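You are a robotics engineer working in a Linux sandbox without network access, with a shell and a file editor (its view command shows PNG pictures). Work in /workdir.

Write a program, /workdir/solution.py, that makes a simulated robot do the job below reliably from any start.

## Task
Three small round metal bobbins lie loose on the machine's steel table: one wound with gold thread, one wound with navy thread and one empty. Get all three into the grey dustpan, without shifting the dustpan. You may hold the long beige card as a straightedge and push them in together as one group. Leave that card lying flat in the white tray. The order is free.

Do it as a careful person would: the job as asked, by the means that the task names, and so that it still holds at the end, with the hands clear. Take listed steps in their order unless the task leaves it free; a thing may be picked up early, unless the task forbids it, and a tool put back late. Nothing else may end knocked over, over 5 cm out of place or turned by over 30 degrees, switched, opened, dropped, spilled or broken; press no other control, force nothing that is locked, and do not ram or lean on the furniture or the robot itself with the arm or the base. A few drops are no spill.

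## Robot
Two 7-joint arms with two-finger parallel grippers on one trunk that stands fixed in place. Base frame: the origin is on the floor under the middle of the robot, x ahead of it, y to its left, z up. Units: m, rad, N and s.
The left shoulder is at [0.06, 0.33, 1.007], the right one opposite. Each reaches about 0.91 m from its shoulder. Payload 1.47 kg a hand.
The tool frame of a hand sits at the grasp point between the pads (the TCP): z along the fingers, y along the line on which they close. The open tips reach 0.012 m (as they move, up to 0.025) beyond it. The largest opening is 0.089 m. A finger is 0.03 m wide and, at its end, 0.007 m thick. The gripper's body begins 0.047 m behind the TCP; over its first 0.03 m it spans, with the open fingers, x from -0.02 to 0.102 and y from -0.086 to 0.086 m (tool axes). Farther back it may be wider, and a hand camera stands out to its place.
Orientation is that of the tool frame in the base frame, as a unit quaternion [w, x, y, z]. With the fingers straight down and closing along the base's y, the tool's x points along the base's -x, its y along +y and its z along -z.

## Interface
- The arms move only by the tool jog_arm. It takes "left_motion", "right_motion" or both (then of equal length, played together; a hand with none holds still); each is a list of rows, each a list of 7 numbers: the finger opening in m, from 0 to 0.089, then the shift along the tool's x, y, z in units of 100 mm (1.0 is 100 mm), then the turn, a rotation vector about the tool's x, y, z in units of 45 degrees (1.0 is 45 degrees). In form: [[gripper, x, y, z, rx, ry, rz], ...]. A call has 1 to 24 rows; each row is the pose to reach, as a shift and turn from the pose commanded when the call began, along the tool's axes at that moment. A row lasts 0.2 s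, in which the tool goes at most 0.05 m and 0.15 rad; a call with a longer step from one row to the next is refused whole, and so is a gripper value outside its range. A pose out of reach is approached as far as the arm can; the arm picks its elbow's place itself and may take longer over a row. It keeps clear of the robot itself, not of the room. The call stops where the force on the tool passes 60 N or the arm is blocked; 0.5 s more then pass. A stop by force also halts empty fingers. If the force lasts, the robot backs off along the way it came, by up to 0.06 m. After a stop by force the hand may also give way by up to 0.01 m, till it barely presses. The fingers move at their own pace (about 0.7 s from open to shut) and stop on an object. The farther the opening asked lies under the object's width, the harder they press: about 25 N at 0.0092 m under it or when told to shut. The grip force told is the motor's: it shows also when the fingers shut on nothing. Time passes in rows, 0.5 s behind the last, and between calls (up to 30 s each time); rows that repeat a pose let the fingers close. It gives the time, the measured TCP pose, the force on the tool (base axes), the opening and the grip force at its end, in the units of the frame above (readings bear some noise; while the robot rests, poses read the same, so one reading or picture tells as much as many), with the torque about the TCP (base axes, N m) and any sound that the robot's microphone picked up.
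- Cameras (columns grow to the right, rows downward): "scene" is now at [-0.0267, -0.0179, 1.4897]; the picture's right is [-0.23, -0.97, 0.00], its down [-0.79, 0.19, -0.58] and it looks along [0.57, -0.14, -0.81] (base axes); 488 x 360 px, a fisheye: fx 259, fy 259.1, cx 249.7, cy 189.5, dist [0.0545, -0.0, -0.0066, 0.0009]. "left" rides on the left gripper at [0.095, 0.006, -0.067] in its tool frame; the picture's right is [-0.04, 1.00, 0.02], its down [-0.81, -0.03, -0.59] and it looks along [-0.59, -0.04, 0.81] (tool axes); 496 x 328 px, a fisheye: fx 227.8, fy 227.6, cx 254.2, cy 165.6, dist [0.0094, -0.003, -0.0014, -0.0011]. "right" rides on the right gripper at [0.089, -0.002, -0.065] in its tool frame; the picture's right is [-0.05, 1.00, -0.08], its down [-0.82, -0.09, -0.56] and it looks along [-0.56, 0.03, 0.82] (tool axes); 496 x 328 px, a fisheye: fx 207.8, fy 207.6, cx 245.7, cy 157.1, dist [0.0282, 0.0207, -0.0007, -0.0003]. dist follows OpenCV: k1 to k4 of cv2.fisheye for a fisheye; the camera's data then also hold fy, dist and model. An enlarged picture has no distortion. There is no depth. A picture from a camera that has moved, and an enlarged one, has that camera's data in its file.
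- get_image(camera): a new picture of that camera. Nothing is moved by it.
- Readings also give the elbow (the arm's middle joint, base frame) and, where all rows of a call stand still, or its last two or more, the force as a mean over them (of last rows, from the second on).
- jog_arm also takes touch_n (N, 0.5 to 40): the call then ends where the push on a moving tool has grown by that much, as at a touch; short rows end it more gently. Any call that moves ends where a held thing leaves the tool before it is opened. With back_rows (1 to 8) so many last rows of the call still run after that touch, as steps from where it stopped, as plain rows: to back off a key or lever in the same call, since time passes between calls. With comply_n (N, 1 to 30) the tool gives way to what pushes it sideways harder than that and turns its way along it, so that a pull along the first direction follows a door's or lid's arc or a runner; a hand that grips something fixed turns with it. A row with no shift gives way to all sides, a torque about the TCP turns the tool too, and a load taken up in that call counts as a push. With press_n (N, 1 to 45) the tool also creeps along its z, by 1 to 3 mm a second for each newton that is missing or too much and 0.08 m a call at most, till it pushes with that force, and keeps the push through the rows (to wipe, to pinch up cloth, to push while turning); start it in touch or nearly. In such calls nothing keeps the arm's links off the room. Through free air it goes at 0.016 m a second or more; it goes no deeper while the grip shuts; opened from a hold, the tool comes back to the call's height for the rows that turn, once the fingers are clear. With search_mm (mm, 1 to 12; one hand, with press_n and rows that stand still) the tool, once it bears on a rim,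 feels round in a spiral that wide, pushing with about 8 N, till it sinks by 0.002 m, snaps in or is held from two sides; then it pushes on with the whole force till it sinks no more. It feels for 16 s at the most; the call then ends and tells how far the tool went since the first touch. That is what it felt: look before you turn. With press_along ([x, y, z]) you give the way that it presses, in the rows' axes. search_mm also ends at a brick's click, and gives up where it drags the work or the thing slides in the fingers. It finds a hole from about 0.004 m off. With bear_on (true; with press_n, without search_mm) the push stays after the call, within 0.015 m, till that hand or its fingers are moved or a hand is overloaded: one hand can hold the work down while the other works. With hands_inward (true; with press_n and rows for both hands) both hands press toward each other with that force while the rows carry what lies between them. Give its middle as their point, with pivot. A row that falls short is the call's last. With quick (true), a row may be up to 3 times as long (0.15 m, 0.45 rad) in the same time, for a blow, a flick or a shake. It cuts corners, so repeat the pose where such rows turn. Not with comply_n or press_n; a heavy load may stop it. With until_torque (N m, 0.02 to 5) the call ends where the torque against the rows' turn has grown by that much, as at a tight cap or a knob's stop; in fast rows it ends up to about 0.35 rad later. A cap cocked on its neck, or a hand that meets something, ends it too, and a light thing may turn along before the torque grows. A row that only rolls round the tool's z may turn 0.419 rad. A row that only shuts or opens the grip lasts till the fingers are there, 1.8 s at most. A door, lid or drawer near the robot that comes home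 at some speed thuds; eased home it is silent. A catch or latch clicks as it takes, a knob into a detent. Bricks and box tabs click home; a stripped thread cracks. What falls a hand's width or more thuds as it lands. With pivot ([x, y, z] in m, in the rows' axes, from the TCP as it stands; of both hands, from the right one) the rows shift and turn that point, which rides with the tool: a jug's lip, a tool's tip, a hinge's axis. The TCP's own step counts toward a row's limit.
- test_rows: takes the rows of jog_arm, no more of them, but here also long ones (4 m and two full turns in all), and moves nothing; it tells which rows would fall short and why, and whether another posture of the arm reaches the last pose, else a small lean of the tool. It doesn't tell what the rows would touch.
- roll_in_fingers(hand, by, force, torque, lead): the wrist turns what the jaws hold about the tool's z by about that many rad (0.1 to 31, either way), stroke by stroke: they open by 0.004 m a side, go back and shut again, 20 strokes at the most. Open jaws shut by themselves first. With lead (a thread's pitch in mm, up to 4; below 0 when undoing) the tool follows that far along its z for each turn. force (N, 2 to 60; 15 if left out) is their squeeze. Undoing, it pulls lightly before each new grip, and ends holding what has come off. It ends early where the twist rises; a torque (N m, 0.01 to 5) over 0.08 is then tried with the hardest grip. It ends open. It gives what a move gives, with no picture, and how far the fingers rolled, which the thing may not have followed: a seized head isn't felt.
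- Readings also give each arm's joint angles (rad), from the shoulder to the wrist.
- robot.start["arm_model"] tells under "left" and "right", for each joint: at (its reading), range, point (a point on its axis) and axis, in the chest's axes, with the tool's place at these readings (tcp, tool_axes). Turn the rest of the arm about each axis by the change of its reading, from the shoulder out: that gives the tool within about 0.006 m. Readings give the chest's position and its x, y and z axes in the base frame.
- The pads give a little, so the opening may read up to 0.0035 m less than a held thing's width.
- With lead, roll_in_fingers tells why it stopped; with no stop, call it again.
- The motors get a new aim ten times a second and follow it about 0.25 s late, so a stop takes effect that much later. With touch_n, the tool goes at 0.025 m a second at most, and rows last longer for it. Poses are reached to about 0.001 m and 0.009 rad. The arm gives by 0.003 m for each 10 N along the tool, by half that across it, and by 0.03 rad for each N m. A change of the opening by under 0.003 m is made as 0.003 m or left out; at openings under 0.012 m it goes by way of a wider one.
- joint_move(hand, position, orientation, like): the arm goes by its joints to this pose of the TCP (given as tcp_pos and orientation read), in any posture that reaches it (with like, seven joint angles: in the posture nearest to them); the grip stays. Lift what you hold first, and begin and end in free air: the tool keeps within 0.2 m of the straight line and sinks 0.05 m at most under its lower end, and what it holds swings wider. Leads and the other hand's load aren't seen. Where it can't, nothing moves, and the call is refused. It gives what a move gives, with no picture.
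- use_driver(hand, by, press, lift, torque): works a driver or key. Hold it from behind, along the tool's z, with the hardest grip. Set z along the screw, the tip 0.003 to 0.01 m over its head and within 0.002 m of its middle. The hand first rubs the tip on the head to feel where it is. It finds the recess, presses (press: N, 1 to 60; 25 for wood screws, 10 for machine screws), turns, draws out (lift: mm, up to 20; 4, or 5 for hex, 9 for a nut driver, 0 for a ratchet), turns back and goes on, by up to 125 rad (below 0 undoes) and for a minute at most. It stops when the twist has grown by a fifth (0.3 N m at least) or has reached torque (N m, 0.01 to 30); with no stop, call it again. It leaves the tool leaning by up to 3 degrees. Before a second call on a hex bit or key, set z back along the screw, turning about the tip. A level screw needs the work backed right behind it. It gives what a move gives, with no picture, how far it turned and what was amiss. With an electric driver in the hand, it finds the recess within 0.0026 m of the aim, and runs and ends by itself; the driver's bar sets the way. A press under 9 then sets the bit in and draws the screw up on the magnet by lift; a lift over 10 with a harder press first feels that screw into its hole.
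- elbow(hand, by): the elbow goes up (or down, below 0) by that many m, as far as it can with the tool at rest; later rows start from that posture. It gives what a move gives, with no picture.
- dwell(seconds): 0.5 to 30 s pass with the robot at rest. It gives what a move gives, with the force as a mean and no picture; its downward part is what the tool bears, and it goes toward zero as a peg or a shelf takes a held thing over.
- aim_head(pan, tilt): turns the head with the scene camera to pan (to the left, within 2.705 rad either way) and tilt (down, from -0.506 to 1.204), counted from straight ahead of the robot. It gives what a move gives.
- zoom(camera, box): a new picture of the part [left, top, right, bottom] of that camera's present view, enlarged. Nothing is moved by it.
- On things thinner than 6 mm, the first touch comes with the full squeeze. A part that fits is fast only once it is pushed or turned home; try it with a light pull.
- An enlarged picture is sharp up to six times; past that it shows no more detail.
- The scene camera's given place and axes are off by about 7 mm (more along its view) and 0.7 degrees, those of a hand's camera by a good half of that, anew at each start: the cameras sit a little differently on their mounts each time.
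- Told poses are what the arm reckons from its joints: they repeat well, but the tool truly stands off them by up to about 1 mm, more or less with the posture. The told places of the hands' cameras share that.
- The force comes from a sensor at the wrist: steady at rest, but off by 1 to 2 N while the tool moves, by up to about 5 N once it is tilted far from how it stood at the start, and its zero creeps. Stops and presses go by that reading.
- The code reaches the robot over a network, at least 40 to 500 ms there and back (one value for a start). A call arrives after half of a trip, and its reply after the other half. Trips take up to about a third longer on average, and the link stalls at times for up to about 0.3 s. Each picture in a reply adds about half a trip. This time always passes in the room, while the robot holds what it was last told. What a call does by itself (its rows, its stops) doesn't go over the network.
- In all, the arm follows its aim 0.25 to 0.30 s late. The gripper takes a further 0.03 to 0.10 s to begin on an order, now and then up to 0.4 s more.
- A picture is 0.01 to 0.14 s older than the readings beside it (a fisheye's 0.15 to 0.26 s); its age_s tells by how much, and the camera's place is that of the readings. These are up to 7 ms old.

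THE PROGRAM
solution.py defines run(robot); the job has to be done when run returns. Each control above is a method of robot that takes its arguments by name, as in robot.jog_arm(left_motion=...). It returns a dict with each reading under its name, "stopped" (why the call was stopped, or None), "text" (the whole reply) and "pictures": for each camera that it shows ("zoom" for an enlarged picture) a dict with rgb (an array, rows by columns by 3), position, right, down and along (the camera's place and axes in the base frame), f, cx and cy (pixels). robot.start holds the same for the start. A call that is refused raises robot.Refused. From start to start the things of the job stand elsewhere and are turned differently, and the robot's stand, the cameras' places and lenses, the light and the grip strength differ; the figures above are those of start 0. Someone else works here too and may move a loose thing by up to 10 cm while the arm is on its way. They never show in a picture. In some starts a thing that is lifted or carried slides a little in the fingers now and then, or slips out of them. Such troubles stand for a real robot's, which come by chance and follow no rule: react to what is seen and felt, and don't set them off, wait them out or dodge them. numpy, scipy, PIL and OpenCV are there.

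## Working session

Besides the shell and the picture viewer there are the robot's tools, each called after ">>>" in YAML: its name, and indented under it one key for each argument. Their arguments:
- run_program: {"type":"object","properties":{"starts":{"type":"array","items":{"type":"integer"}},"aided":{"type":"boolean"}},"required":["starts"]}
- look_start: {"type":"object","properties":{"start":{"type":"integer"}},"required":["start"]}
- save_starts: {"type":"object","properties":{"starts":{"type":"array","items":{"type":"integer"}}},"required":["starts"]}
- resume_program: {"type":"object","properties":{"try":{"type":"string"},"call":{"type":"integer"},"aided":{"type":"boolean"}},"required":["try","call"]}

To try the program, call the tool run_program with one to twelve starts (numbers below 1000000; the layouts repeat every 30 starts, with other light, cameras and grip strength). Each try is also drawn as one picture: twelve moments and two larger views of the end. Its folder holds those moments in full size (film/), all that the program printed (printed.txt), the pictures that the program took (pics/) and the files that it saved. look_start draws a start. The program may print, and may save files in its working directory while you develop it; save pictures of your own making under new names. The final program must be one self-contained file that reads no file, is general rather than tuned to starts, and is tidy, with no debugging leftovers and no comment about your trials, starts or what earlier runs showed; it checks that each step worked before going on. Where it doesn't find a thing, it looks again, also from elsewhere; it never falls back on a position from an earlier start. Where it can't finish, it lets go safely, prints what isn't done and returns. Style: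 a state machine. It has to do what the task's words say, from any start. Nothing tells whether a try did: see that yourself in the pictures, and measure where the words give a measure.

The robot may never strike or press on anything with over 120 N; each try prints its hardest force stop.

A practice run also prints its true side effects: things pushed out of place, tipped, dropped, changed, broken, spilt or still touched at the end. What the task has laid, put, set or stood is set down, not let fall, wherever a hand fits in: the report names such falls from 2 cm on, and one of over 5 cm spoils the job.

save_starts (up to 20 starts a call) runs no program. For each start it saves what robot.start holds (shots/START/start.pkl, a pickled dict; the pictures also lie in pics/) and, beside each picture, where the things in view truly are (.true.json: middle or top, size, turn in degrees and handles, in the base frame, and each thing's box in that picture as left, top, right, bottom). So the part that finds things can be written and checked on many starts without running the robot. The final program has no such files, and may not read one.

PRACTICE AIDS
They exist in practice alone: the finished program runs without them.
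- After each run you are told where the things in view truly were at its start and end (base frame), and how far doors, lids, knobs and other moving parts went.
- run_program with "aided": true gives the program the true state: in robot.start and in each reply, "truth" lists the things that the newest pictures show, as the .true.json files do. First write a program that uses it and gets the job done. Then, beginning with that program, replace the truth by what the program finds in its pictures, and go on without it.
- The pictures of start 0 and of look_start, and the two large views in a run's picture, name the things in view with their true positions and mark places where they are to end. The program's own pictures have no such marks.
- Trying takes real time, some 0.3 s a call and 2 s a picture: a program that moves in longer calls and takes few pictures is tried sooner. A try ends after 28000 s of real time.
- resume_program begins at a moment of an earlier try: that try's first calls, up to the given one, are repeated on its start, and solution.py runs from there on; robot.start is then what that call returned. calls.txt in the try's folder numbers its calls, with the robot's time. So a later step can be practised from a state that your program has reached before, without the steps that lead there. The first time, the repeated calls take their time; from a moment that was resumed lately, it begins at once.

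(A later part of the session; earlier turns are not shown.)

```bash
cd /workdir; mkdir -p dev; cat > dev/common.py <<'E'
import pickle, json, numpy as np
def load(s):
    d=pickle.load(open(f'/workdir/shots/{s}/start.pkl','rb'))
    T={}
    for c in ('scene','right','left'):
        for t in json.load(open(f'/workdir/shots/{s}/pics/000_{c}.true.json'))['things']:
            k=t['name']+('_top' if 'top' in t else '')
            T.setdefault(k,t)
    return d,T
E
cat > dev/tab.py <<'E'
from common import *
for s in range(30):
    d,T=load(s)
    print('--',s,d['left_tcp_pos'],d['right_tcp_pos'],d['head pan, tilt'])
    for k in sorted(T):
        t=T[k]
        print('   ',k,t.get('centre',t.get('top')),t['size'],t['yaw'],t.get('tilt'),t.get('foot_top_z'),t.get('handles',''))
E
cd dev; python3 tab.py | head -330 | cut -c1-150
```

```text
-- 0 [0.37, 0.1292, 1.2322] [0.36, -0.1533, 1.246] [-0.234, 0.949]
    dustpan [0.57, -0.331, 0.954] [0.343, 0.245, 0.064] 88.0 0 [0.922, 0.985] [[0.567, -0.45, 0.971]]
    dustpan_top [0.571, -0.294, 0.927] [0.143, 0.202] 88.0 None None 
    empty bobbin [0.546, -0.088, 0.927] [0.026, 0.025, 0.011] 70.0 0 [0.922, 0.933] 
    fly pattern [0.483, 0.026, 0.923] [0.062, 0.19, 0.003] 2.0 0 [0.922, 0.925] 
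    full gold bobbin [0.704, -0.082, 0.927] [0.026, 0.025, 0.011] 27.0 0 [0.922, 0.933] 
    full navy bobbin [0.612, -0.101, 0.927] [0.026, 0.025, 0.011] 129.0 0 [0.922, 0.933] 
    issue tray [0.492, 0.264, 0.942] [0.217, 0.256, 0.039] -14.0 0 [0.922, 0.961] 
    issue tray_top [0.492, 0.264, 0.925] [0.205, 0.245] -14.0 None None 
-- 1 [0.3241, 0.2199, 1.2569] [0.3812, -0.0902, 1.2013] [0.408, 1.131]
    dustpan [0.526, -0.289, 0.958] [0.343, 0.245, 0.064] 99.0 0 [0.926, 0.99] [[0.544, -0.406, 0.975]]
    dustpan_top [0.52, -0.251, 0.931] [0.143, 0.202] 99.0 None None 
    empty bobbin [0.499, 0.116, 0.932] [0.026, 0.025, 0.011] 123.0 0 [0.926, 0.937] 
    fly pattern [0.442, 0.107, 0.928] [0.065, 0.198, 0.003] 1.0 0 [0.926, 0.929] 
    full gold bobbin [0.628, 0.013, 0.932] [0.026, 0.025, 0.011] 51.0 0 [0.926, 0.937] 
    full navy bobbin [0.497, -0.006, 0.932] [0.026, 0.025, 0.011] 159.0 0 [0.926, 0.937] 
    issue tray [0.488, 0.38, 0.945] [0.21, 0.248, 0.038] -1.0 0 [0.926, 0.964] 
    issue tray_top [0.488, 0.38, 0.929] [0.198, 0.236] -1.0 None None 
-- 2 [0.3637, 0.1455, 1.1816] [0.3732, -0.1184, 1.2257] [0.047, 0.756]
    dustpan [0.525, -0.286, 0.956] [0.343, 0.245, 0.064] 105.0 0 [0.924, 0.988] [[0.555, -0.401, 0.973]]
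    dustpan_top [0.515, -0.25, 0.929] [0.143, 0.202] 105.0 None None 
    empty bobbin [0.528, 0.017, 0.93] [0.026, 0.025, 0.011] -148.0 0 [0.924, 0.935] 
    fly pattern [0.457, 0.065, 0.926] [0.065, 0.189, 0.003] 2.0 0 [0.924, 0.927] 
    full gold bobbin [0.466, -0.06, 0.93] [0.026, 0.025, 0.011] -174.0 0 [0.924, 0.935] 
    full navy bobbin [0.521, -0.077, 0.93] [0.026, 0.025, 0.011] -18.0 0 [0.924, 0.935] 
    issue tray [0.499, 0.309, 0.944] [0.217, 0.256, 0.039] 4.0 0 [0.924, 0.963] 
    issue tray_top [0.499, 0.309, 0.928] [0.205, 0.244] 4.0 None None 
-- 3 [0.3096, 0.0831, 1.2467] [0.3482, -0.1783, 1.2522] [-0.106, 0.651]
    dustpan [0.538, -0.375, 0.961] [0.343, 0.245, 0.064] 81.0 0 [0.929, 0.993] [[0.519, -0.492, 0.978]]
    dustpan_top [0.544, -0.338, 0.934] [0.143, 0.202] 81.0 None None 
    empty bobbin [0.641, -0.097, 0.935] [0.026, 0.025, 0.011] -90.0 0 [0.929, 0.94] 
    fly pattern [0.469, -0.066, 0.931] [0.061, 0.203, 0.003] -1.0 0 [0.929, 0.932] 
    full gold bobbin [0.618, 0.006, 0.935] [0.026, 0.025, 0.011] 165.0 0 [0.929, 0.94] 
    full navy bobbin [0.536, -0.161, 0.935] [0.026, 0.025, 0.011] 105.0 0 [0.929, 0.94] 
    issue tray [0.587, 0.176, 0.949] [0.218, 0.257, 0.04] 5.0 0 [0.929, 0.969] 
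    issue tray_top [0.587, 0.176, 0.933] [0.206, 0.245] 5.0 None None 
-- 4 [0.338, 0.1977, 1.2285] [0.3141, -0.0631, 1.2328] [-0.143, 0.967]
    dustpan [0.481, -0.229, 0.956] [0.343, 0.245, 0.064] -115.0 0 [0.924, 0.987] [[0.532, -0.122, 0.973]]
    dustpan_top [0.465, -0.263, 0.929] [0.143, 0.202] -115.0 None None 
    empty bobbin [0.635, 0.141, 0.929] [0.026, 0.025, 0.011] -160.0 0 [0.924, 0.935] 
    fly pattern [0.463, 0.085, 0.925] [0.066, 0.187, 0.003] 161.0 0 [0.924, 0.927] 
    full gold bobbin [0.583, 0.158, 0.929] [0.026, 0.025, 0.011] 69.0 0 [0.924, 0.935] 
    full navy bobbin [0.626, 0.091, 0.929] [0.026, 0.025, 0.011] 77.0 0 [0.924, 0.935] 
    issue tray [0.567, 0.315, 0.943] [0.207, 0.245, 0.038] -6.0 0 [0.924, 0.962] 
    issue tray_top [0.567, 0.315, 0.927] [0.196, 0.233] -6.0 None None 
-- 5 [0.3435, 0.1882, 1.172] [0.316, -0.0516, 1.2579] [-0.061, 0.682]
    dustpan_top [0.62, -0.195, 0.923] [0.143, 0.202] 98.0 None None 
    empty bobbin [0.665, 0.047, 0.924] [0.026, 0.025, 0.011] -95.0 0 [0.918, 0.929] 
    fly pattern [0.522, 0.195, 0.92] [0.061, 0.2, 0.003] 99.0 0 [0.918, 0.921] 
    full gold bobbin [0.57, -0.008, 0.924] [0.026, 0.025, 0.011] -35.0 0 [0.918, 0.929] 
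    full navy bobbin [0.674, 0.126, 0.924] [0.026, 0.025, 0.011] -2.0 0 [0.918, 0.929] 
    issue tray [0.538, 0.414, 0.937] [0.207, 0.245, 0.038] 7.0 0 [0.918, 0.956] 
    issue tray_top [0.538, 0.414, 0.921] [0.196, 0.233] 7.0 None None 
-- 6 [0.3775, 0.1034, 1.1571] [0.3165, -0.2296, 1.2312] [-0.319, 0.447]
    dustpan [0.559, -0.496, 0.946] [0.343, 0.245, 0.064] 112.0 0 [0.915, 0.978] [[0.604, -0.606, 0.964]]
    dustpan_top [0.545, -0.461, 0.92] [0.143, 0.202] 112.0 None None 
    empty bobbin [0.682, -0.176, 0.92] [0.026, 0.025, 0.011] 21.0 0 [0.915, 0.926] 
    fly pattern [0.57, -0.038, 0.916] [0.068, 0.193, 0.003] 95.0 0 [0.915, 0.917] 
    full gold bobbin [0.677, -0.115, 0.92] [0.026, 0.025, 0.011] -23.0 0 [0.915, 0.926] 
    full navy bobbin [0.668, -0.269, 0.92] [0.026, 0.025, 0.011] 27.0 0 [0.915, 0.926] 
    issue tray [0.609, 0.238, 0.934] [0.215, 0.254, 0.039] -4.0 0 [0.915, 0.954] 
    issue tray_top [0.609, 0.238, 0.918] [0.203, 0.242] -4.0 None None 
-- 7 [0.3438, 0.1879, 1.1907] [0.373, -0.1187, 1.2034] [0.265, 1.084]
    dustpan [0.561, -0.301, 0.96] [0.343, 0.245, 0.064] 90.0 0 [0.929, 0.992] [[0.561, -0.42, 0.978]]
    dustpan_top [0.561, -0.263, 0.934] [0.143, 0.202] 90.0 None None 
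    empty bobbin [0.575, 0.02, 0.934] [0.026, 0.025, 0.011] -93.0 0 [0.929, 0.94] 
    fly pattern [0.455, 0.059, 0.93] [0.065, 0.199, 0.003] 3.0 0 [0.929, 0.932] 
    full gold bobbin [0.597, -0.094, 0.934] [0.026, 0.025, 0.011] -48.0 0 [0.929, 0.94] 
    full navy bobbin [0.62, 0.155, 0.934] [0.026, 0.025, 0.011] 40.0 0 [0.929, 0.94] 
    issue tray [0.532, 0.32, 0.948] [0.209, 0.247, 0.038] 2.0 0 [0.929, 0.967] 
    issue tray_top [0.532, 0.32, 0.932] [0.198, 0.236] 2.0 None None 
-- 8 [0.3651, 0.1424, 1.1853] [0.3375, -0.1973, 1.1925] [-0.291, 1.073]
    dustpan [0.578, -0.41, 0.956] [0.343, 0.245, 0.064] 82.0 0 [0.925, 0.988] [[0.562, -0.527, 0.974]]
    dustpan_top [0.583, -0.372, 0.93] [0.143, 0.202] 82.0 None None 
    empty bobbin [0.632, -0.132, 0.93] [0.026, 0.025, 0.011] 120.0 0 [0.925, 0.936] 
    fly pattern [0.554, -0.058, 0.926] [0.069, 0.198, 0.003] -5.0 0 [0.925, 0.928] 
    full gold bobbin [0.506, 0.041, 0.93] [0.026, 0.025, 0.011] -21.0 0 [0.925, 0.936] 
    full navy bobbin [0.498, -0.119, 0.93] [0.026, 0.025, 0.011] -7.0 0 [0.925, 0.936] 
    issue tray [0.608, 0.228, 0.944] [0.207, 0.245, 0.038] 86.0 0 [0.925, 0.962] 
    issue tray_top [0.608, 0.228, 0.928] [0.196, 0.234] 86.0 None None 
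-- 9 [0.3383, 0.1973, 1.2578] [0.3133, -0.0663, 1.2617] [0.159, 1.183]
    dustpan [0.53, -0.288, 0.953] [0.343, 0.245, 0.064] 90.0 0 [0.922, 0.985] [[0.531, -0.406, 0.971]]
    dustpan_top [0.53, -0.25, 0.927] [0.143, 0.202] 90.0 None None 
    empty bobbin [0.595, 0.15, 0.927] [0.026, 0.025, 0.011] 157.0 0 [0.921, 0.932] 
    fly pattern [0.478, 0.069, 0.923] [0.062, 0.2, 0.003] -28.0 0 [0.921, 0.924] 
    full gold bobbin [0.59, 0.084, 0.927] [0.026, 0.025, 0.011] -51.0 0 [0.921, 0.932] 
    full navy bobbin [0.584, -0.011, 0.927] [0.026, 0.025, 0.011] 175.0 0 [0.921, 0.932] 
    issue tray [0.508, 0.344, 0.941] [0.214, 0.252, 0.039] -4.0 0 [0.921, 0.96] 
    issue tray_top [0.508, 0.344, 0.925] [0.202, 0.241] -4.0 None None 
-- 10 [0.378, 0.1016, 1.2245] [0.3503, -0.1746, 1.1969] [-0.054, 0.906]
    dustpan [0.565, -0.387, 0.944] [0.343, 0.245, 0.064] 82.0 0 [0.913, 0.976] [[0.548, -0.505, 0.962]]
    dustpan_top [0.571, -0.35, 0.918] [0.143, 0.202] 82.0 None None 
    empty bobbin [0.667, -0.066, 0.918] [0.026, 0.025, 0.011] -125.0 0 [0.912, 0.923] 
    fly pattern [0.552, -0.165, 0.914] [0.068, 0.196, 0.003] -96.0 0 [0.912, 0.916] 
    full gold bobbin [0.522, 0.076, 0.918] [0.026, 0.025, 0.011] 93.0 0 [0.912, 0.923] 
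    full navy bobbin [0.605, -0.042, 0.918] [0.026, 0.025, 0.011] -172.0 0 [0.912, 0.923] 
    issue tray [0.611, 0.234, 0.932] [0.214, 0.253, 0.039] -4.0 0 [0.913, 0.951] 
    issue tray_top [0.611, 0.234, 0.916] [0.202, 0.241] -4.0 None None 
-- 11 [0.349, 0.1774, 1.1956] [0.3689, -0.1316, 1.2436] [0.309, 1.107]
    dustpan [0.556, -0.293, 0.957] [0.343, 0.245, 0.064] 98.0 0 [0.925, 0.988] [[0.573, -0.41, 0.974]]
    dustpan_top [0.551, -0.255, 0.93] [0.143, 0.202] 98.0 None None 
    empty bobbin [0.633, 0.022, 0.93] [0.026, 0.025, 0.011] -8.0 0 [0.925, 0.936] 
    fly pattern [0.448, 0.092, 0.926] [0.061, 0.189, 0.003] 5.0 0 [0.925, 0.928] 
    full gold bobbin [0.529, 0.166, 0.93] [0.026, 0.025, 0.011] -104.0 0 [0.925, 0.936] 
    full navy bobbin [0.538, -0.022, 0.93] [0.026, 0.025, 0.011] 161.0 0 [0.925, 0.936] 
    issue tray [0.455, 0.344, 0.944] [0.209, 0.246, 0.038] 1.0 0 [0.925, 0.963] 
    issue tray_top [0.455, 0.344, 0.928] [0.197, 0.235] 1.0 None None 
-- 12 [0.3716, 0.1231, 1.2425] [0.3503, -0.1751, 1.1762] [0.065, 0.37]
    dustpan [0.619, -0.337, 0.949] [0.343, 0.245, 0.064] 80.0 0 [0.917, 0.981] [[0.598, -0.454, 0.966]]
    dustpan_top [0.626, -0.3, 0.922] [0.143, 0.202] 80.0 None None 
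    empty bobbin [0.664, -0.085, 0.922] [0.026, 0.025, 0.011] -56.0 0 [0.917, 0.928] 
    fly pattern [0.574, 0.065, 0.919] [0.063, 0.21, 0.003] -103.0 0 [0.917, 0.92] 
    full gold bobbin [0.62, -0.053, 0.922] [0.026, 0.025, 0.011] 126.0 0 [0.917, 0.928] 
    full navy bobbin [0.699, -0.039, 0.922] [0.026, 0.025, 0.011] -3.0 0 [0.917, 0.928] 
    issue tray [0.606, 0.271, 0.936] [0.207, 0.245, 0.038] 6.0 0 [0.917, 0.955] 
    issue tray_top [0.606, 0.271, 0.92] [0.196, 0.233] 6.0 None None 
-- 13 [0.3534, 0.1694, 1.2083] [0.3761, -0.1085, 1.1869] [-0.14, 0.672]
    dustpan [0.582, -0.288, 0.943] [0.343, 0.245, 0.064] 86.0 0 [0.912, 0.975] [[0.574, -0.406, 0.961]]
    dustpan_top [0.584, -0.25, 0.917] [0.143, 0.202] 86.0 None None 
    empty bobbin [0.602, -0.064, 0.917] [0.026, 0.025, 0.011] 108.0 0 [0.911, 0.922] 
    fly pattern [0.486, 0.081, 0.913] [0.065, 0.191, 0.003] 3.0 0 [0.911, 0.914] 
    full gold bobbin [0.588, -0.012, 0.917] [0.026, 0.025, 0.011] 3.0 0 [0.911, 0.922] 
    full navy bobbin [0.561, 0.088, 0.917] [0.026, 0.025, 0.011] 173.0 0 [0.911, 0.922] 
    issue tray [0.525, 0.333, 0.93] [0.206, 0.243, 0.037] 2.0 0 [0.911, 0.949] 
    issue tray_top [0.525, 0.333, 0.915] [0.195, 0.232] 2.0 None None 
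-- 14 [0.3283, 0.2136, 1.1746] [0.3757, -0.1109, 1.2122] [-0.117, 1.075]
    dustpan [0.587, -0.274, 0.956] [0.343, 0.245, 0.064] 83.0 0 [0.924, 0.987] [[0.573, -0.391, 0.973]]
    dustpan_top [0.592, -0.236, 0.929] [0.143, 0.202] 83.0 None None 
    empty bobbin [0.601, 0.076, 0.929] [0.026, 0.025, 0.011] -90.0 0 [0.924, 0.935] 
    fly pattern [0.548, 0.006, 0.925] [0.06, 0.196, 0.003] -98.0 0 [0.924, 0.927] 
    full gold bobbin [0.678, -0.068, 0.929] [0.026, 0.025, 0.011] -42.0 0 [0.924, 0.935] 
    full navy bobbin [0.535, 0.191, 0.929] [0.026, 0.025, 0.011] -53.0 0 [0.924, 0.935] 
    issue tray [0.506, 0.346, 0.944] [0.216, 0.255, 0.039] 2.0 0 [0.924, 0.963] 
    issue tray_top [0.506, 0.346, 0.927] [0.204, 0.244] 2.0 None None 
-- 15 [0.3677, 0.1348, 1.1896] [0.3397, -0.1957, 1.1921] [-0.215, 0.78]
    dustpan [0.599, -0.381, 0.959] [0.343, 0.245, 0.064] 87.0 0 [0.928, 0.991] [[0.594, -0.5, 0.977]]
    dustpan_top [0.601, -0.343, 0.933] [0.143, 0.202] 87.0 None None 
    empty bobbin [0.663, -0.064, 0.933] [0.026, 0.025, 0.011] -20.0 0 [0.928, 0.939] 
    fly pattern [0.544, 0.01, 0.929] [0.062, 0.195, 0.003] -3.0 0 [0.928, 0.931] 
    full gold bobbin [0.635, -0.092, 0.933] [0.026, 0.025, 0.011] 112.0 0 [0.928, 0.939] 
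    full navy bobbin [0.614, -0.133, 0.933] [0.026, 0.025, 0.011] 57.0 0 [0.928, 0.939] 
    issue tray [0.606, 0.28, 0.947] [0.209, 0.247, 0.038] -3.0 0 [0.928, 0.966] 
    issue tray_top [0.606, 0.28, 0.931] [0.198, 0.236] -3.0 None None 
-- 16 [0.3689, 0.1325, 1.2043] [0.3426, -0.1884, 1.249] [-0.136, 0.557]
    dustpan_top [0.587, -0.49, 0.929] [0.143, 0.202] -88.0 None None 
    empty bobbin [0.536, -0.187, 0.929] [0.026, 0.025, 0.011] -39.0 0 [0.923, 0.934] 
    fly pattern [0.508, 0.011, 0.925] [0.067, 0.202, 0.003] 180.0 0 [0.923, 0.927] 
    full gold bobbin [0.495, -0.145, 0.929] [0.026, 0.025, 0.011] -17.0 0 [0.923, 0.934] 
    full navy bobbin [0.601, 0.14, 0.929] [0.026, 0.025, 0.011] 171.0 0 [0.923, 0.934] 
    issue tray [0.519, 0.289, 0.942] [0.204, 0.241, 0.037] -175.0 0 [0.923, 0.961] 
    issue tray_top [0.519, 0.289, 0.927] [0.192, 0.229] -175.0 None None 
-- 17 [0.3573, 0.161, 1.1626] [0.3435, -0.1876, 1.2132] [0.218, 1.159]
    dustpan [0.553, -0.401, 0.953] [0.343, 0.245, 0.064] 105.0 0 [0.921, 0.985] [[0.583, -0.516, 0.97]]
    dustpan_top [0.543, -0.365, 0.926] [0.143, 0.202] 105.0 None None 
    empty bobbin [0.485, -0.085, 0.927] [0.026, 0.025, 0.011] 107.0 0 [0.921, 0.932] 
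    fly pattern [0.532, -0.029, 0.923] [0.069, 0.198, 0.003] 101.0 0 [0.921, 0.924] 
    full gold bobbin [0.535, 0.077, 0.927] [0.026, 0.025, 0.011] 53.0 0 [0.921, 0.932] 
    full navy bobbin [0.545, -0.11, 0.927] [0.026, 0.025, 0.011] 68.0 0 [0.921, 0.932] 
    issue tray [0.465, 0.297, 0.941] [0.218, 0.257, 0.04] -161.0 0 [0.921, 0.961] 
    issue tray_top [0.465, 0.297, 0.925] [0.206, 0.245] -161.0 None None 
-- 18 [0.3174, 0.0453, 1.1749] [0.3279, -0.2143, 1.243] [-0.115, 0.461]
    dustpan [0.478, -0.427, 0.956] [0.343, 0.245, 0.064] 83.0 0 [0.924, 0.987] [[0.463, -0.544, 0.973]]
    dustpan_top [0.482, -0.389, 0.929] [0.143, 0.202] 83.0 None None 
    empty bobbin [0.438, -0.204, 0.929] [0.026, 0.025, 0.011] -94.0 0 [0.924, 0.935] 
    fly pattern [0.517, -0.084, 0.925] [0.064, 0.206, 0.003] -90.0 0 [0.924, 0.927] 
    full gold bobbin [0.525, -0.18, 0.929] [0.026, 0.025, 0.011] 0.0 0 [0.924, 0.935] 
    full navy bobbin [0.575, -0.184, 0.929] [0.026, 0.025, 0.011] -21.0 0 [0.924, 0.935] 
    issue tray [0.529, 0.202, 0.943] [0.208, 0.245, 0.038] 1.0 0 [0.924, 0.962] 
    issue tray_top [0.529, 0.202, 0.927] [0.196, 0.234] 1.0 None None 
-- 19 [0.3218, 0.2228, 1.1974] [0.3825, -0.085, 1.1908] [-0.152, 1.086]
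    dustpan [0.553, -0.293, 0.95] [0.343, 0.245, 0.064] 95.0 0 [0.918, 0.982] [[0.564, -0.411, 0.967]]
    dustpan_top [0.55, -0.255, 0.923] [0.143, 0.202] 95.0 None None 
    empty bobbin [0.538, 0.09, 0.924] [0.026, 0.025, 0.011] -155.0 0 [0.918, 0.929] 
    fly pattern [0.453, 0.064, 0.92] [0.07, 0.211, 0.003] 7.0 0 [0.918, 0.921] 
    full gold bobbin [0.569, 0.145, 0.924] [0.026, 0.025, 0.011] 65.0 0 [0.918, 0.929] 
    full navy bobbin [0.501, 0.139, 0.924] [0.026, 0.025, 0.011] -138.0 0 [0.918, 0.929] 
    issue tray [0.464, 0.339, 0.937] [0.204, 0.241, 0.037] 3.0 0 [0.918, 0.955] 
    issue tray_top [0.464, 0.339, 0.921] [0.193, 0.23] 3.0 None None 
-- 20 [0.3558, 0.1637, 1.205] [0.3495, -0.1765, 1.2489] [0.272, 1.121]
    dustpan [0.573, -0.311, 0.944] [0.343, 0.245, 0.064] 79.0 0 [0.912, 0.976] [[0.549, -0.427, 0.961]]
    dustpan_top [0.58, -0.274, 0.917] [0.143, 0.202] 79.0 None None 
    empty bobbin [0.498, -0.067, 0.918] [0.026, 0.025, 0.011] -171.0 0 [0.912, 0.923] 
    fly pattern [0.529, 0.063, 0.914] [0.068, 0.209, 0.003] -4.0 0 [0.912, 0.915] 
    full gold bobbin [0.592, 0.061, 0.918] [0.026, 0.025, 0.011] 33.0 0 [0.912, 0.923] 
    full navy bobbin [0.568, -0.04, 0.918] [0.026, 0.025, 0.011] -150.0 0 [0.912, 0.923] 
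    issue tray [0.574, 0.299, 0.931] [0.21, 0.248, 0.038] 78.0 0 [0.912, 0.95] 
    issue tray_top [0.574, 0.299, 0.915] [0.198, 0.237] 78.0 None None 
-- 21 [0.3648, 0.1421, 1.2332] [0.3476, -0.1795, 1.1802] [-0.262, 0.515]
    dustpan [0.537, -0.33, 0.949] [0.343, 0.245, 0.064] 79.0 0 [0.917, 0.981] [[0.514, -0.447, 0.966]]
    dustpan_top [0.544, -0.293, 0.922] [0.143, 0.202] 79.0 None None 
    empty bobbin [0.458, 0.113, 0.923] [0.026, 0.025, 0.011] 75.0 0 [0.917, 0.928] 
    fly pattern [0.499, -0.024, 0.919] [0.064, 0.215, 0.003] -158.0 0 [0.917, 0.92] 
    full gold bobbin [0.561, 0.107, 0.923] [0.026, 0.025, 0.011] 136.0 0 [0.917, 0.928] 
    full navy bobbin [0.667, -0.103, 0.923] [0.026, 0.025, 0.011] 78.0 0 [0.917, 0.928] 
    issue tray [0.535, 0.275, 0.936] [0.21, 0.248, 0.038] 2.0 0 [0.917, 0.955] 
    issue tray_top [0.535, 0.275, 0.921] [0.198, 0.236] 2.0 None None 
-- 22 [0.3572, 0.1602, 1.189] [0.3559, -0.1625, 1.2056] [0.208, 1.201]
    dustpan [0.56, -0.312, 0.943] [0.343, 0.245, 0.064] 86.0 0 [0.912, 0.975] [[0.552, -0.43, 0.961]]
    dustpan_top [0.563, -0.274, 0.917] [0.143, 0.202] 86.0 None None 
    empty bobbin [0.625, -0.002, 0.917] [0.026, 0.025, 0.011] 11.0 0 [0.911, 0.922] 
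    fly pattern [0.561, 0.031, 0.913] [0.065, 0.188, 0.003] 0.0 0 [0.911, 0.914] 
    full gold bobbin [0.637, 0.058, 0.917] [0.026, 0.025, 0.011] 105.0 0 [0.911, 0.922] 
    full navy bobbin [0.453, 0.002, 0.917] [0.026, 0.025, 0.011] 120.0 0 [0.911, 0.922] 
    issue tray [0.569, 0.336, 0.931] [0.214, 0.252, 0.039] -2.0 0 [0.911, 0.95] 
    issue tray_top [0.569, 0.336, 0.915] [0.202, 0.241] -2.0 None None 
-- 23 [0.3341, 0.2051, 1.2355] [0.3817, -0.0894, 1.1832] [0.283, 0.771]
    dustpan [0.615, -0.246, 0.942] [0.343, 0.245, 0.064] 89.0 0 [0.911, 0.974] [[0.612, -0.365, 0.96]]
    dustpan_top [0.616, -0.208, 0.916] [0.143, 0.202] 89.0 None None 
    empty bobbin [0.674, -0.008, 0.916] [0.026, 0.025, 0.011] -179.0 0 [0.91, 0.921] 
    fly pattern [0.529, 0.099, 0.912] [0.064, 0.198, 0.003] 47.0 0 [0.91, 0.913] 
    full gold bobbin [0.63, 0.207, 0.916] [0.026, 0.025, 0.011] -33.0 0 [0.91, 0.921] 
    full navy bobbin [0.718, 0.058, 0.916] [0.026, 0.025, 0.011] 102.0 0 [0.91, 0.921] 
    issue tray [0.547, 0.361, 0.93] [0.21, 0.248, 0.038] 2.0 0 [0.91, 0.949] 
    issue tray_top [0.547, 0.361, 0.914] [0.199, 0.237] 2.0 None None 
-- 24 [0.3176, 0.0376, 1.1563] [0.3199, -0.2255, 1.1774] [-0.407, 1.196]
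    dustpan [0.563, -0.439, 0.943] [0.343, 0.245, 0.064] 85.0 0 [0.912, 0.975] [[0.552, -0.557, 0.961]]
    dustpan_top [0.566, -0.402, 0.917] [0.143, 0.202] 85.0 None None 
    empty bobbin [0.637, -0.181, 0.917] [0.026, 0.025, 0.011] -119.0 0 [0.911, 0.922] 
    fly pattern [0.504, -0.039, 0.913] [0.07, 0.188, 0.003] -55.0 0 [0.911, 0.915] 
    full gold bobbin [0.562, -0.19, 0.917] [0.026, 0.025, 0.011] -18.0 0 [0.911, 0.922] 
    full navy bobbin [0.457, -0.171, 0.917] [0.026, 0.025, 0.011] -155.0 0 [0.911, 0.922] 
    issue tray [0.551, 0.195, 0.931] [0.21, 0.248, 0.038] -90.0 0 [0.911, 0.95] 
    issue tray_top [0.551, 0.195, 0.915] [0.199, 0.237] -90.0 None None 
-- 25 [0.3424, 0.1906, 1.2613] [0.3695, -0.1286, 1.2216] [-0.009, 0.63]
    dustpan [0.591, -0.299, 0.951] [0.343, 0.245, 0.064] 85.0 0 [0.919, 0.983] [[0.581, -0.418, 0.968]]
    dustpan_top [0.594, -0.262, 0.924] [0.143, 0.202] 85.0 None None 
    empty bobbin [0.557, -0.003, 0.925] [0.026, 0.025, 0.011] 26.0 0 [0.919, 0.93] 
    fly pattern [0.541, 0.138, 0.921] [0.067, 0.187, 0.003] 92.0 0 [0.919, 0.922] 
    full gold bobbin [0.702, -0.011, 0.925] [0.026, 0.025, 0.011] 130.0 0 [0.919, 0.93] 
    full navy bobbin [0.475, -0.051, 0.925] [0.026, 0.025, 0.011] -16.0 0 [0.919, 0.93] 
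    issue tray [0.507, 0.335, 0.938] [0.213, 0.252, 0.039] 7.0 0 [0.919, 0.958] 
    issue tray_top [0.507, 0.335, 0.922] [0.202, 0.24] 7.0 None None 
-- 26 [0.3385, 0.197, 1.2324] [0.3763, -0.1074, 1.1774] [0.365, 0.99]
    dustpan [0.613, -0.326, 0.957] [0.343, 0.245, 0.064] 91.0 0 [0.925, 0.989] [[0.616, -0.445, 0.974]]
    dustpan_top [0.612, -0.288, 0.93] [0.143, 0.202] 91.0 None None 
    empty bobbin [0.523, -0.035, 0.931] [0.026, 0.025, 0.011] 136.0 0 [0.925, 0.936] 
    fly pattern [0.554, 0.092, 0.927] [0.066, 0.207, 0.003] -179.0 0 [0.925, 0.928] 
    full gold bobbin [0.63, 0.133, 0.931] [0.026, 0.025, 0.011] 156.0 0 [0.925, 0.936] 
    full navy bobbin [0.667, 0.093, 0.931] [0.026, 0.025, 0.011] -15.0 0 [0.925, 0.936] 
    issue tray [0.533, 0.345, 0.945] [0.214, 0.253, 0.039] 13.0 0 [0.925, 0.964] 
    issue tray_top [0.533, 0.345, 0.929] [0.203, 0.242] 13.0 None None 
-- 27 [0.3711, 0.1235, 1.2046] [0.2945, -0.1253, 1.2675] [0.255, 0.819]
    dustpan_top [0.561, -0.311, 0.934] [0.143, 0.202] 105.0 None None 
    empty bobbin [0.789, -0.111, 0.934] [0.026, 0.025, 0.011] -60.0 0 [0.929, 0.94] 
    fly pattern [0.61, 0.047, 0.93] [0.065, 0.195, 0.003] -120.0 0 [0.929, 0.932] 
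    full gold bobbin [0.71, -0.148, 0.934] [0.026, 0.025, 0.011] -28.0 0 [0.929, 0.94] 
    full navy bobbin [0.7, -0.078, 0.934] [0.026, 0.025, 0.011] -136.0 0 [0.929, 0.94] 
    issue tray [0.606, 0.306, 0.947] [0.204, 0.242, 0.037] -10.0 0 [0.929, 0.966] 
    issue tray_top [0.606, 0.306, 0.932] [0.193, 0.23] -10.0 None None 
-- 28 [0.3879, 0.0561, 1.2347] [0.3293, -0.212, 1.1779] [-0.026, 0.895]
    dustpan [0.536, -0.465, 0.947] [0.343, 0.245, 0.064] 91.0 0 [0.915, 0.979] [[0.537, -0.583, 0.964]]
    dustpan_top [0.535, -0.427, 0.92] [0.143, 0.202] 91.0 None None 
    empty bobbin [0.655, -0.24, 0.921] [0.026, 0.025, 0.011] -31.0 0 [0.915, 0.926] 
    fly pattern [0.566, -0.152, 0.917] [0.061, 0.202, 0.003] -92.0 0 [0.915, 0.918] 
    full gold bobbin [0.561, -0.061, 0.921] [0.026, 0.025, 0.011] 122.0 0 [0.915, 0.926] 
    full navy bobbin [0.522, -0.199, 0.921] [0.026, 0.025, 0.011] 74.0 0 [0.915, 0.926] 
    issue tray [0.527, 0.217, 0.935] [0.215, 0.254, 0.039] -8.0 0 [0.915, 0.954] 
    issue tray_top [0.527, 0.217, 0.919] [0.203, 0.242] -8.0 None None 
-- 29 [0.3704, 0.1269, 1.1717] [0.3063, -0.0948, 1.2517] [-0.19, 0.457]
    dustpan [0.546, -0.327, 0.954] [0.343, 0.245, 0.064] 95.0 0 [0.922, 0.986] [[0.555, -0.445, 0.971]]
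    dustpan_top [0.543, -0.289, 0.927] [0.143, 0.202] 95.0 None None 
    empty bobbin [0.459, -0.087, 0.927] [0.026, 0.025, 0.011] -165.0 0 [0.922, 0.933] 
    fly pattern [0.475, 0.015, 0.923] [0.061, 0.187, 0.003] -148.0 0 [0.922, 0.925] 
    full gold bobbin [0.571, 0.087, 0.927] [0.026, 0.025, 0.011] 127.0 0 [0.922, 0.933] 
    full navy bobbin [0.635, -0.021, 0.927] [0.026, 0.025, 0.011] -68.0 0 [0.922, 0.933] 
    issue tray [0.499, 0.325, 0.941] [0.206, 0.244, 0.037] 2.0 0 [0.922, 0.959] 
    issue tray_top [0.499, 0.325, 0.925] [0.195, 0.232] 2.0 None None 
```

```bash
cd /workdir/dev; cat >> common.py <<'E'
import cv2
def project(p, P):
    P=np.asarray(P,float)
    R=np.array([p['right'],p['down'],p['along']],float)
    c=(P-np.asarray(p['position']))@R.T
    fy=p.get('fy',p['f'])
    if p.get('model')=='fisheye':
        r=np.hypot(c[...,0],c[...,1]); th=np.arctan2(r,c[...,2]); k=p['dist']
        td=th*(1+k[0]*th**2+k[1]*th**4+k[2]*th**6+k[3]*th**8)
        s=td/np.maximum(r,1e-9)
        s=np.where(th<1.5,s,1e6)
    else:
        s=np.where(c[...,2]>1e-6,1/np.maximum(c[...,2],1e-6),1e6)
    return np.stack([p['cx']+p['f']*c[...,0]*s,p['cy']+fy*c[...,1]*s],-1)
def ortho(p,z,x0=0.3,x1=0.95,y0=-0.75,y1=0.65,res=0.002):
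    xs=np.arange(x1,x0,-res); ys=np.arange(y1,y0,-res)
    X,Y=np.meshgrid(xs,ys,indexing='ij')
    uv=project(p,np.stack([X,Y,np.full_like(X,z)],-1)).astype(np.float32)
    return cv2.remap(np.ascontiguousarray(p['rgb']),uv[...,0],uv[...,1],cv2.INTER_CUBIC)
def save(n,im): cv2.imwrite(n,im[...,::-1] if im.ndim==3 else im)
E
cat > m1.py <<'E'
from common import *
for g in range(3):
    ims=[]
    for s in range(g*10,g*10+10):
        d,T=load(s)
        z=T['fly pattern']['foot_top_z'][0]
        o=ortho(d['pictures']['right'],z).copy()
        cv2.putText(o,str(s),(5,25),0,0.9,(255,0,0),2)
        ims.append(o)
    save(f'/workdir/dev/m{g}.png',np.vstack([np.hstack(ims[i:i+2]) for i in range(0,10,2)]))
d,T=load(0)
save('s0.png',np.vstack([cv2.resize(d['pictures'][c]['rgb'],(1488,int(1488*d['pictures'][c]['rgb'].shape[0]/d['pictures'][c]['rgb'].shape[1])),interpolation=cv2.INTER_CUBIC) for c in ('scene','right')]))
E
python3 m1.py
```

```text
(no output)
```

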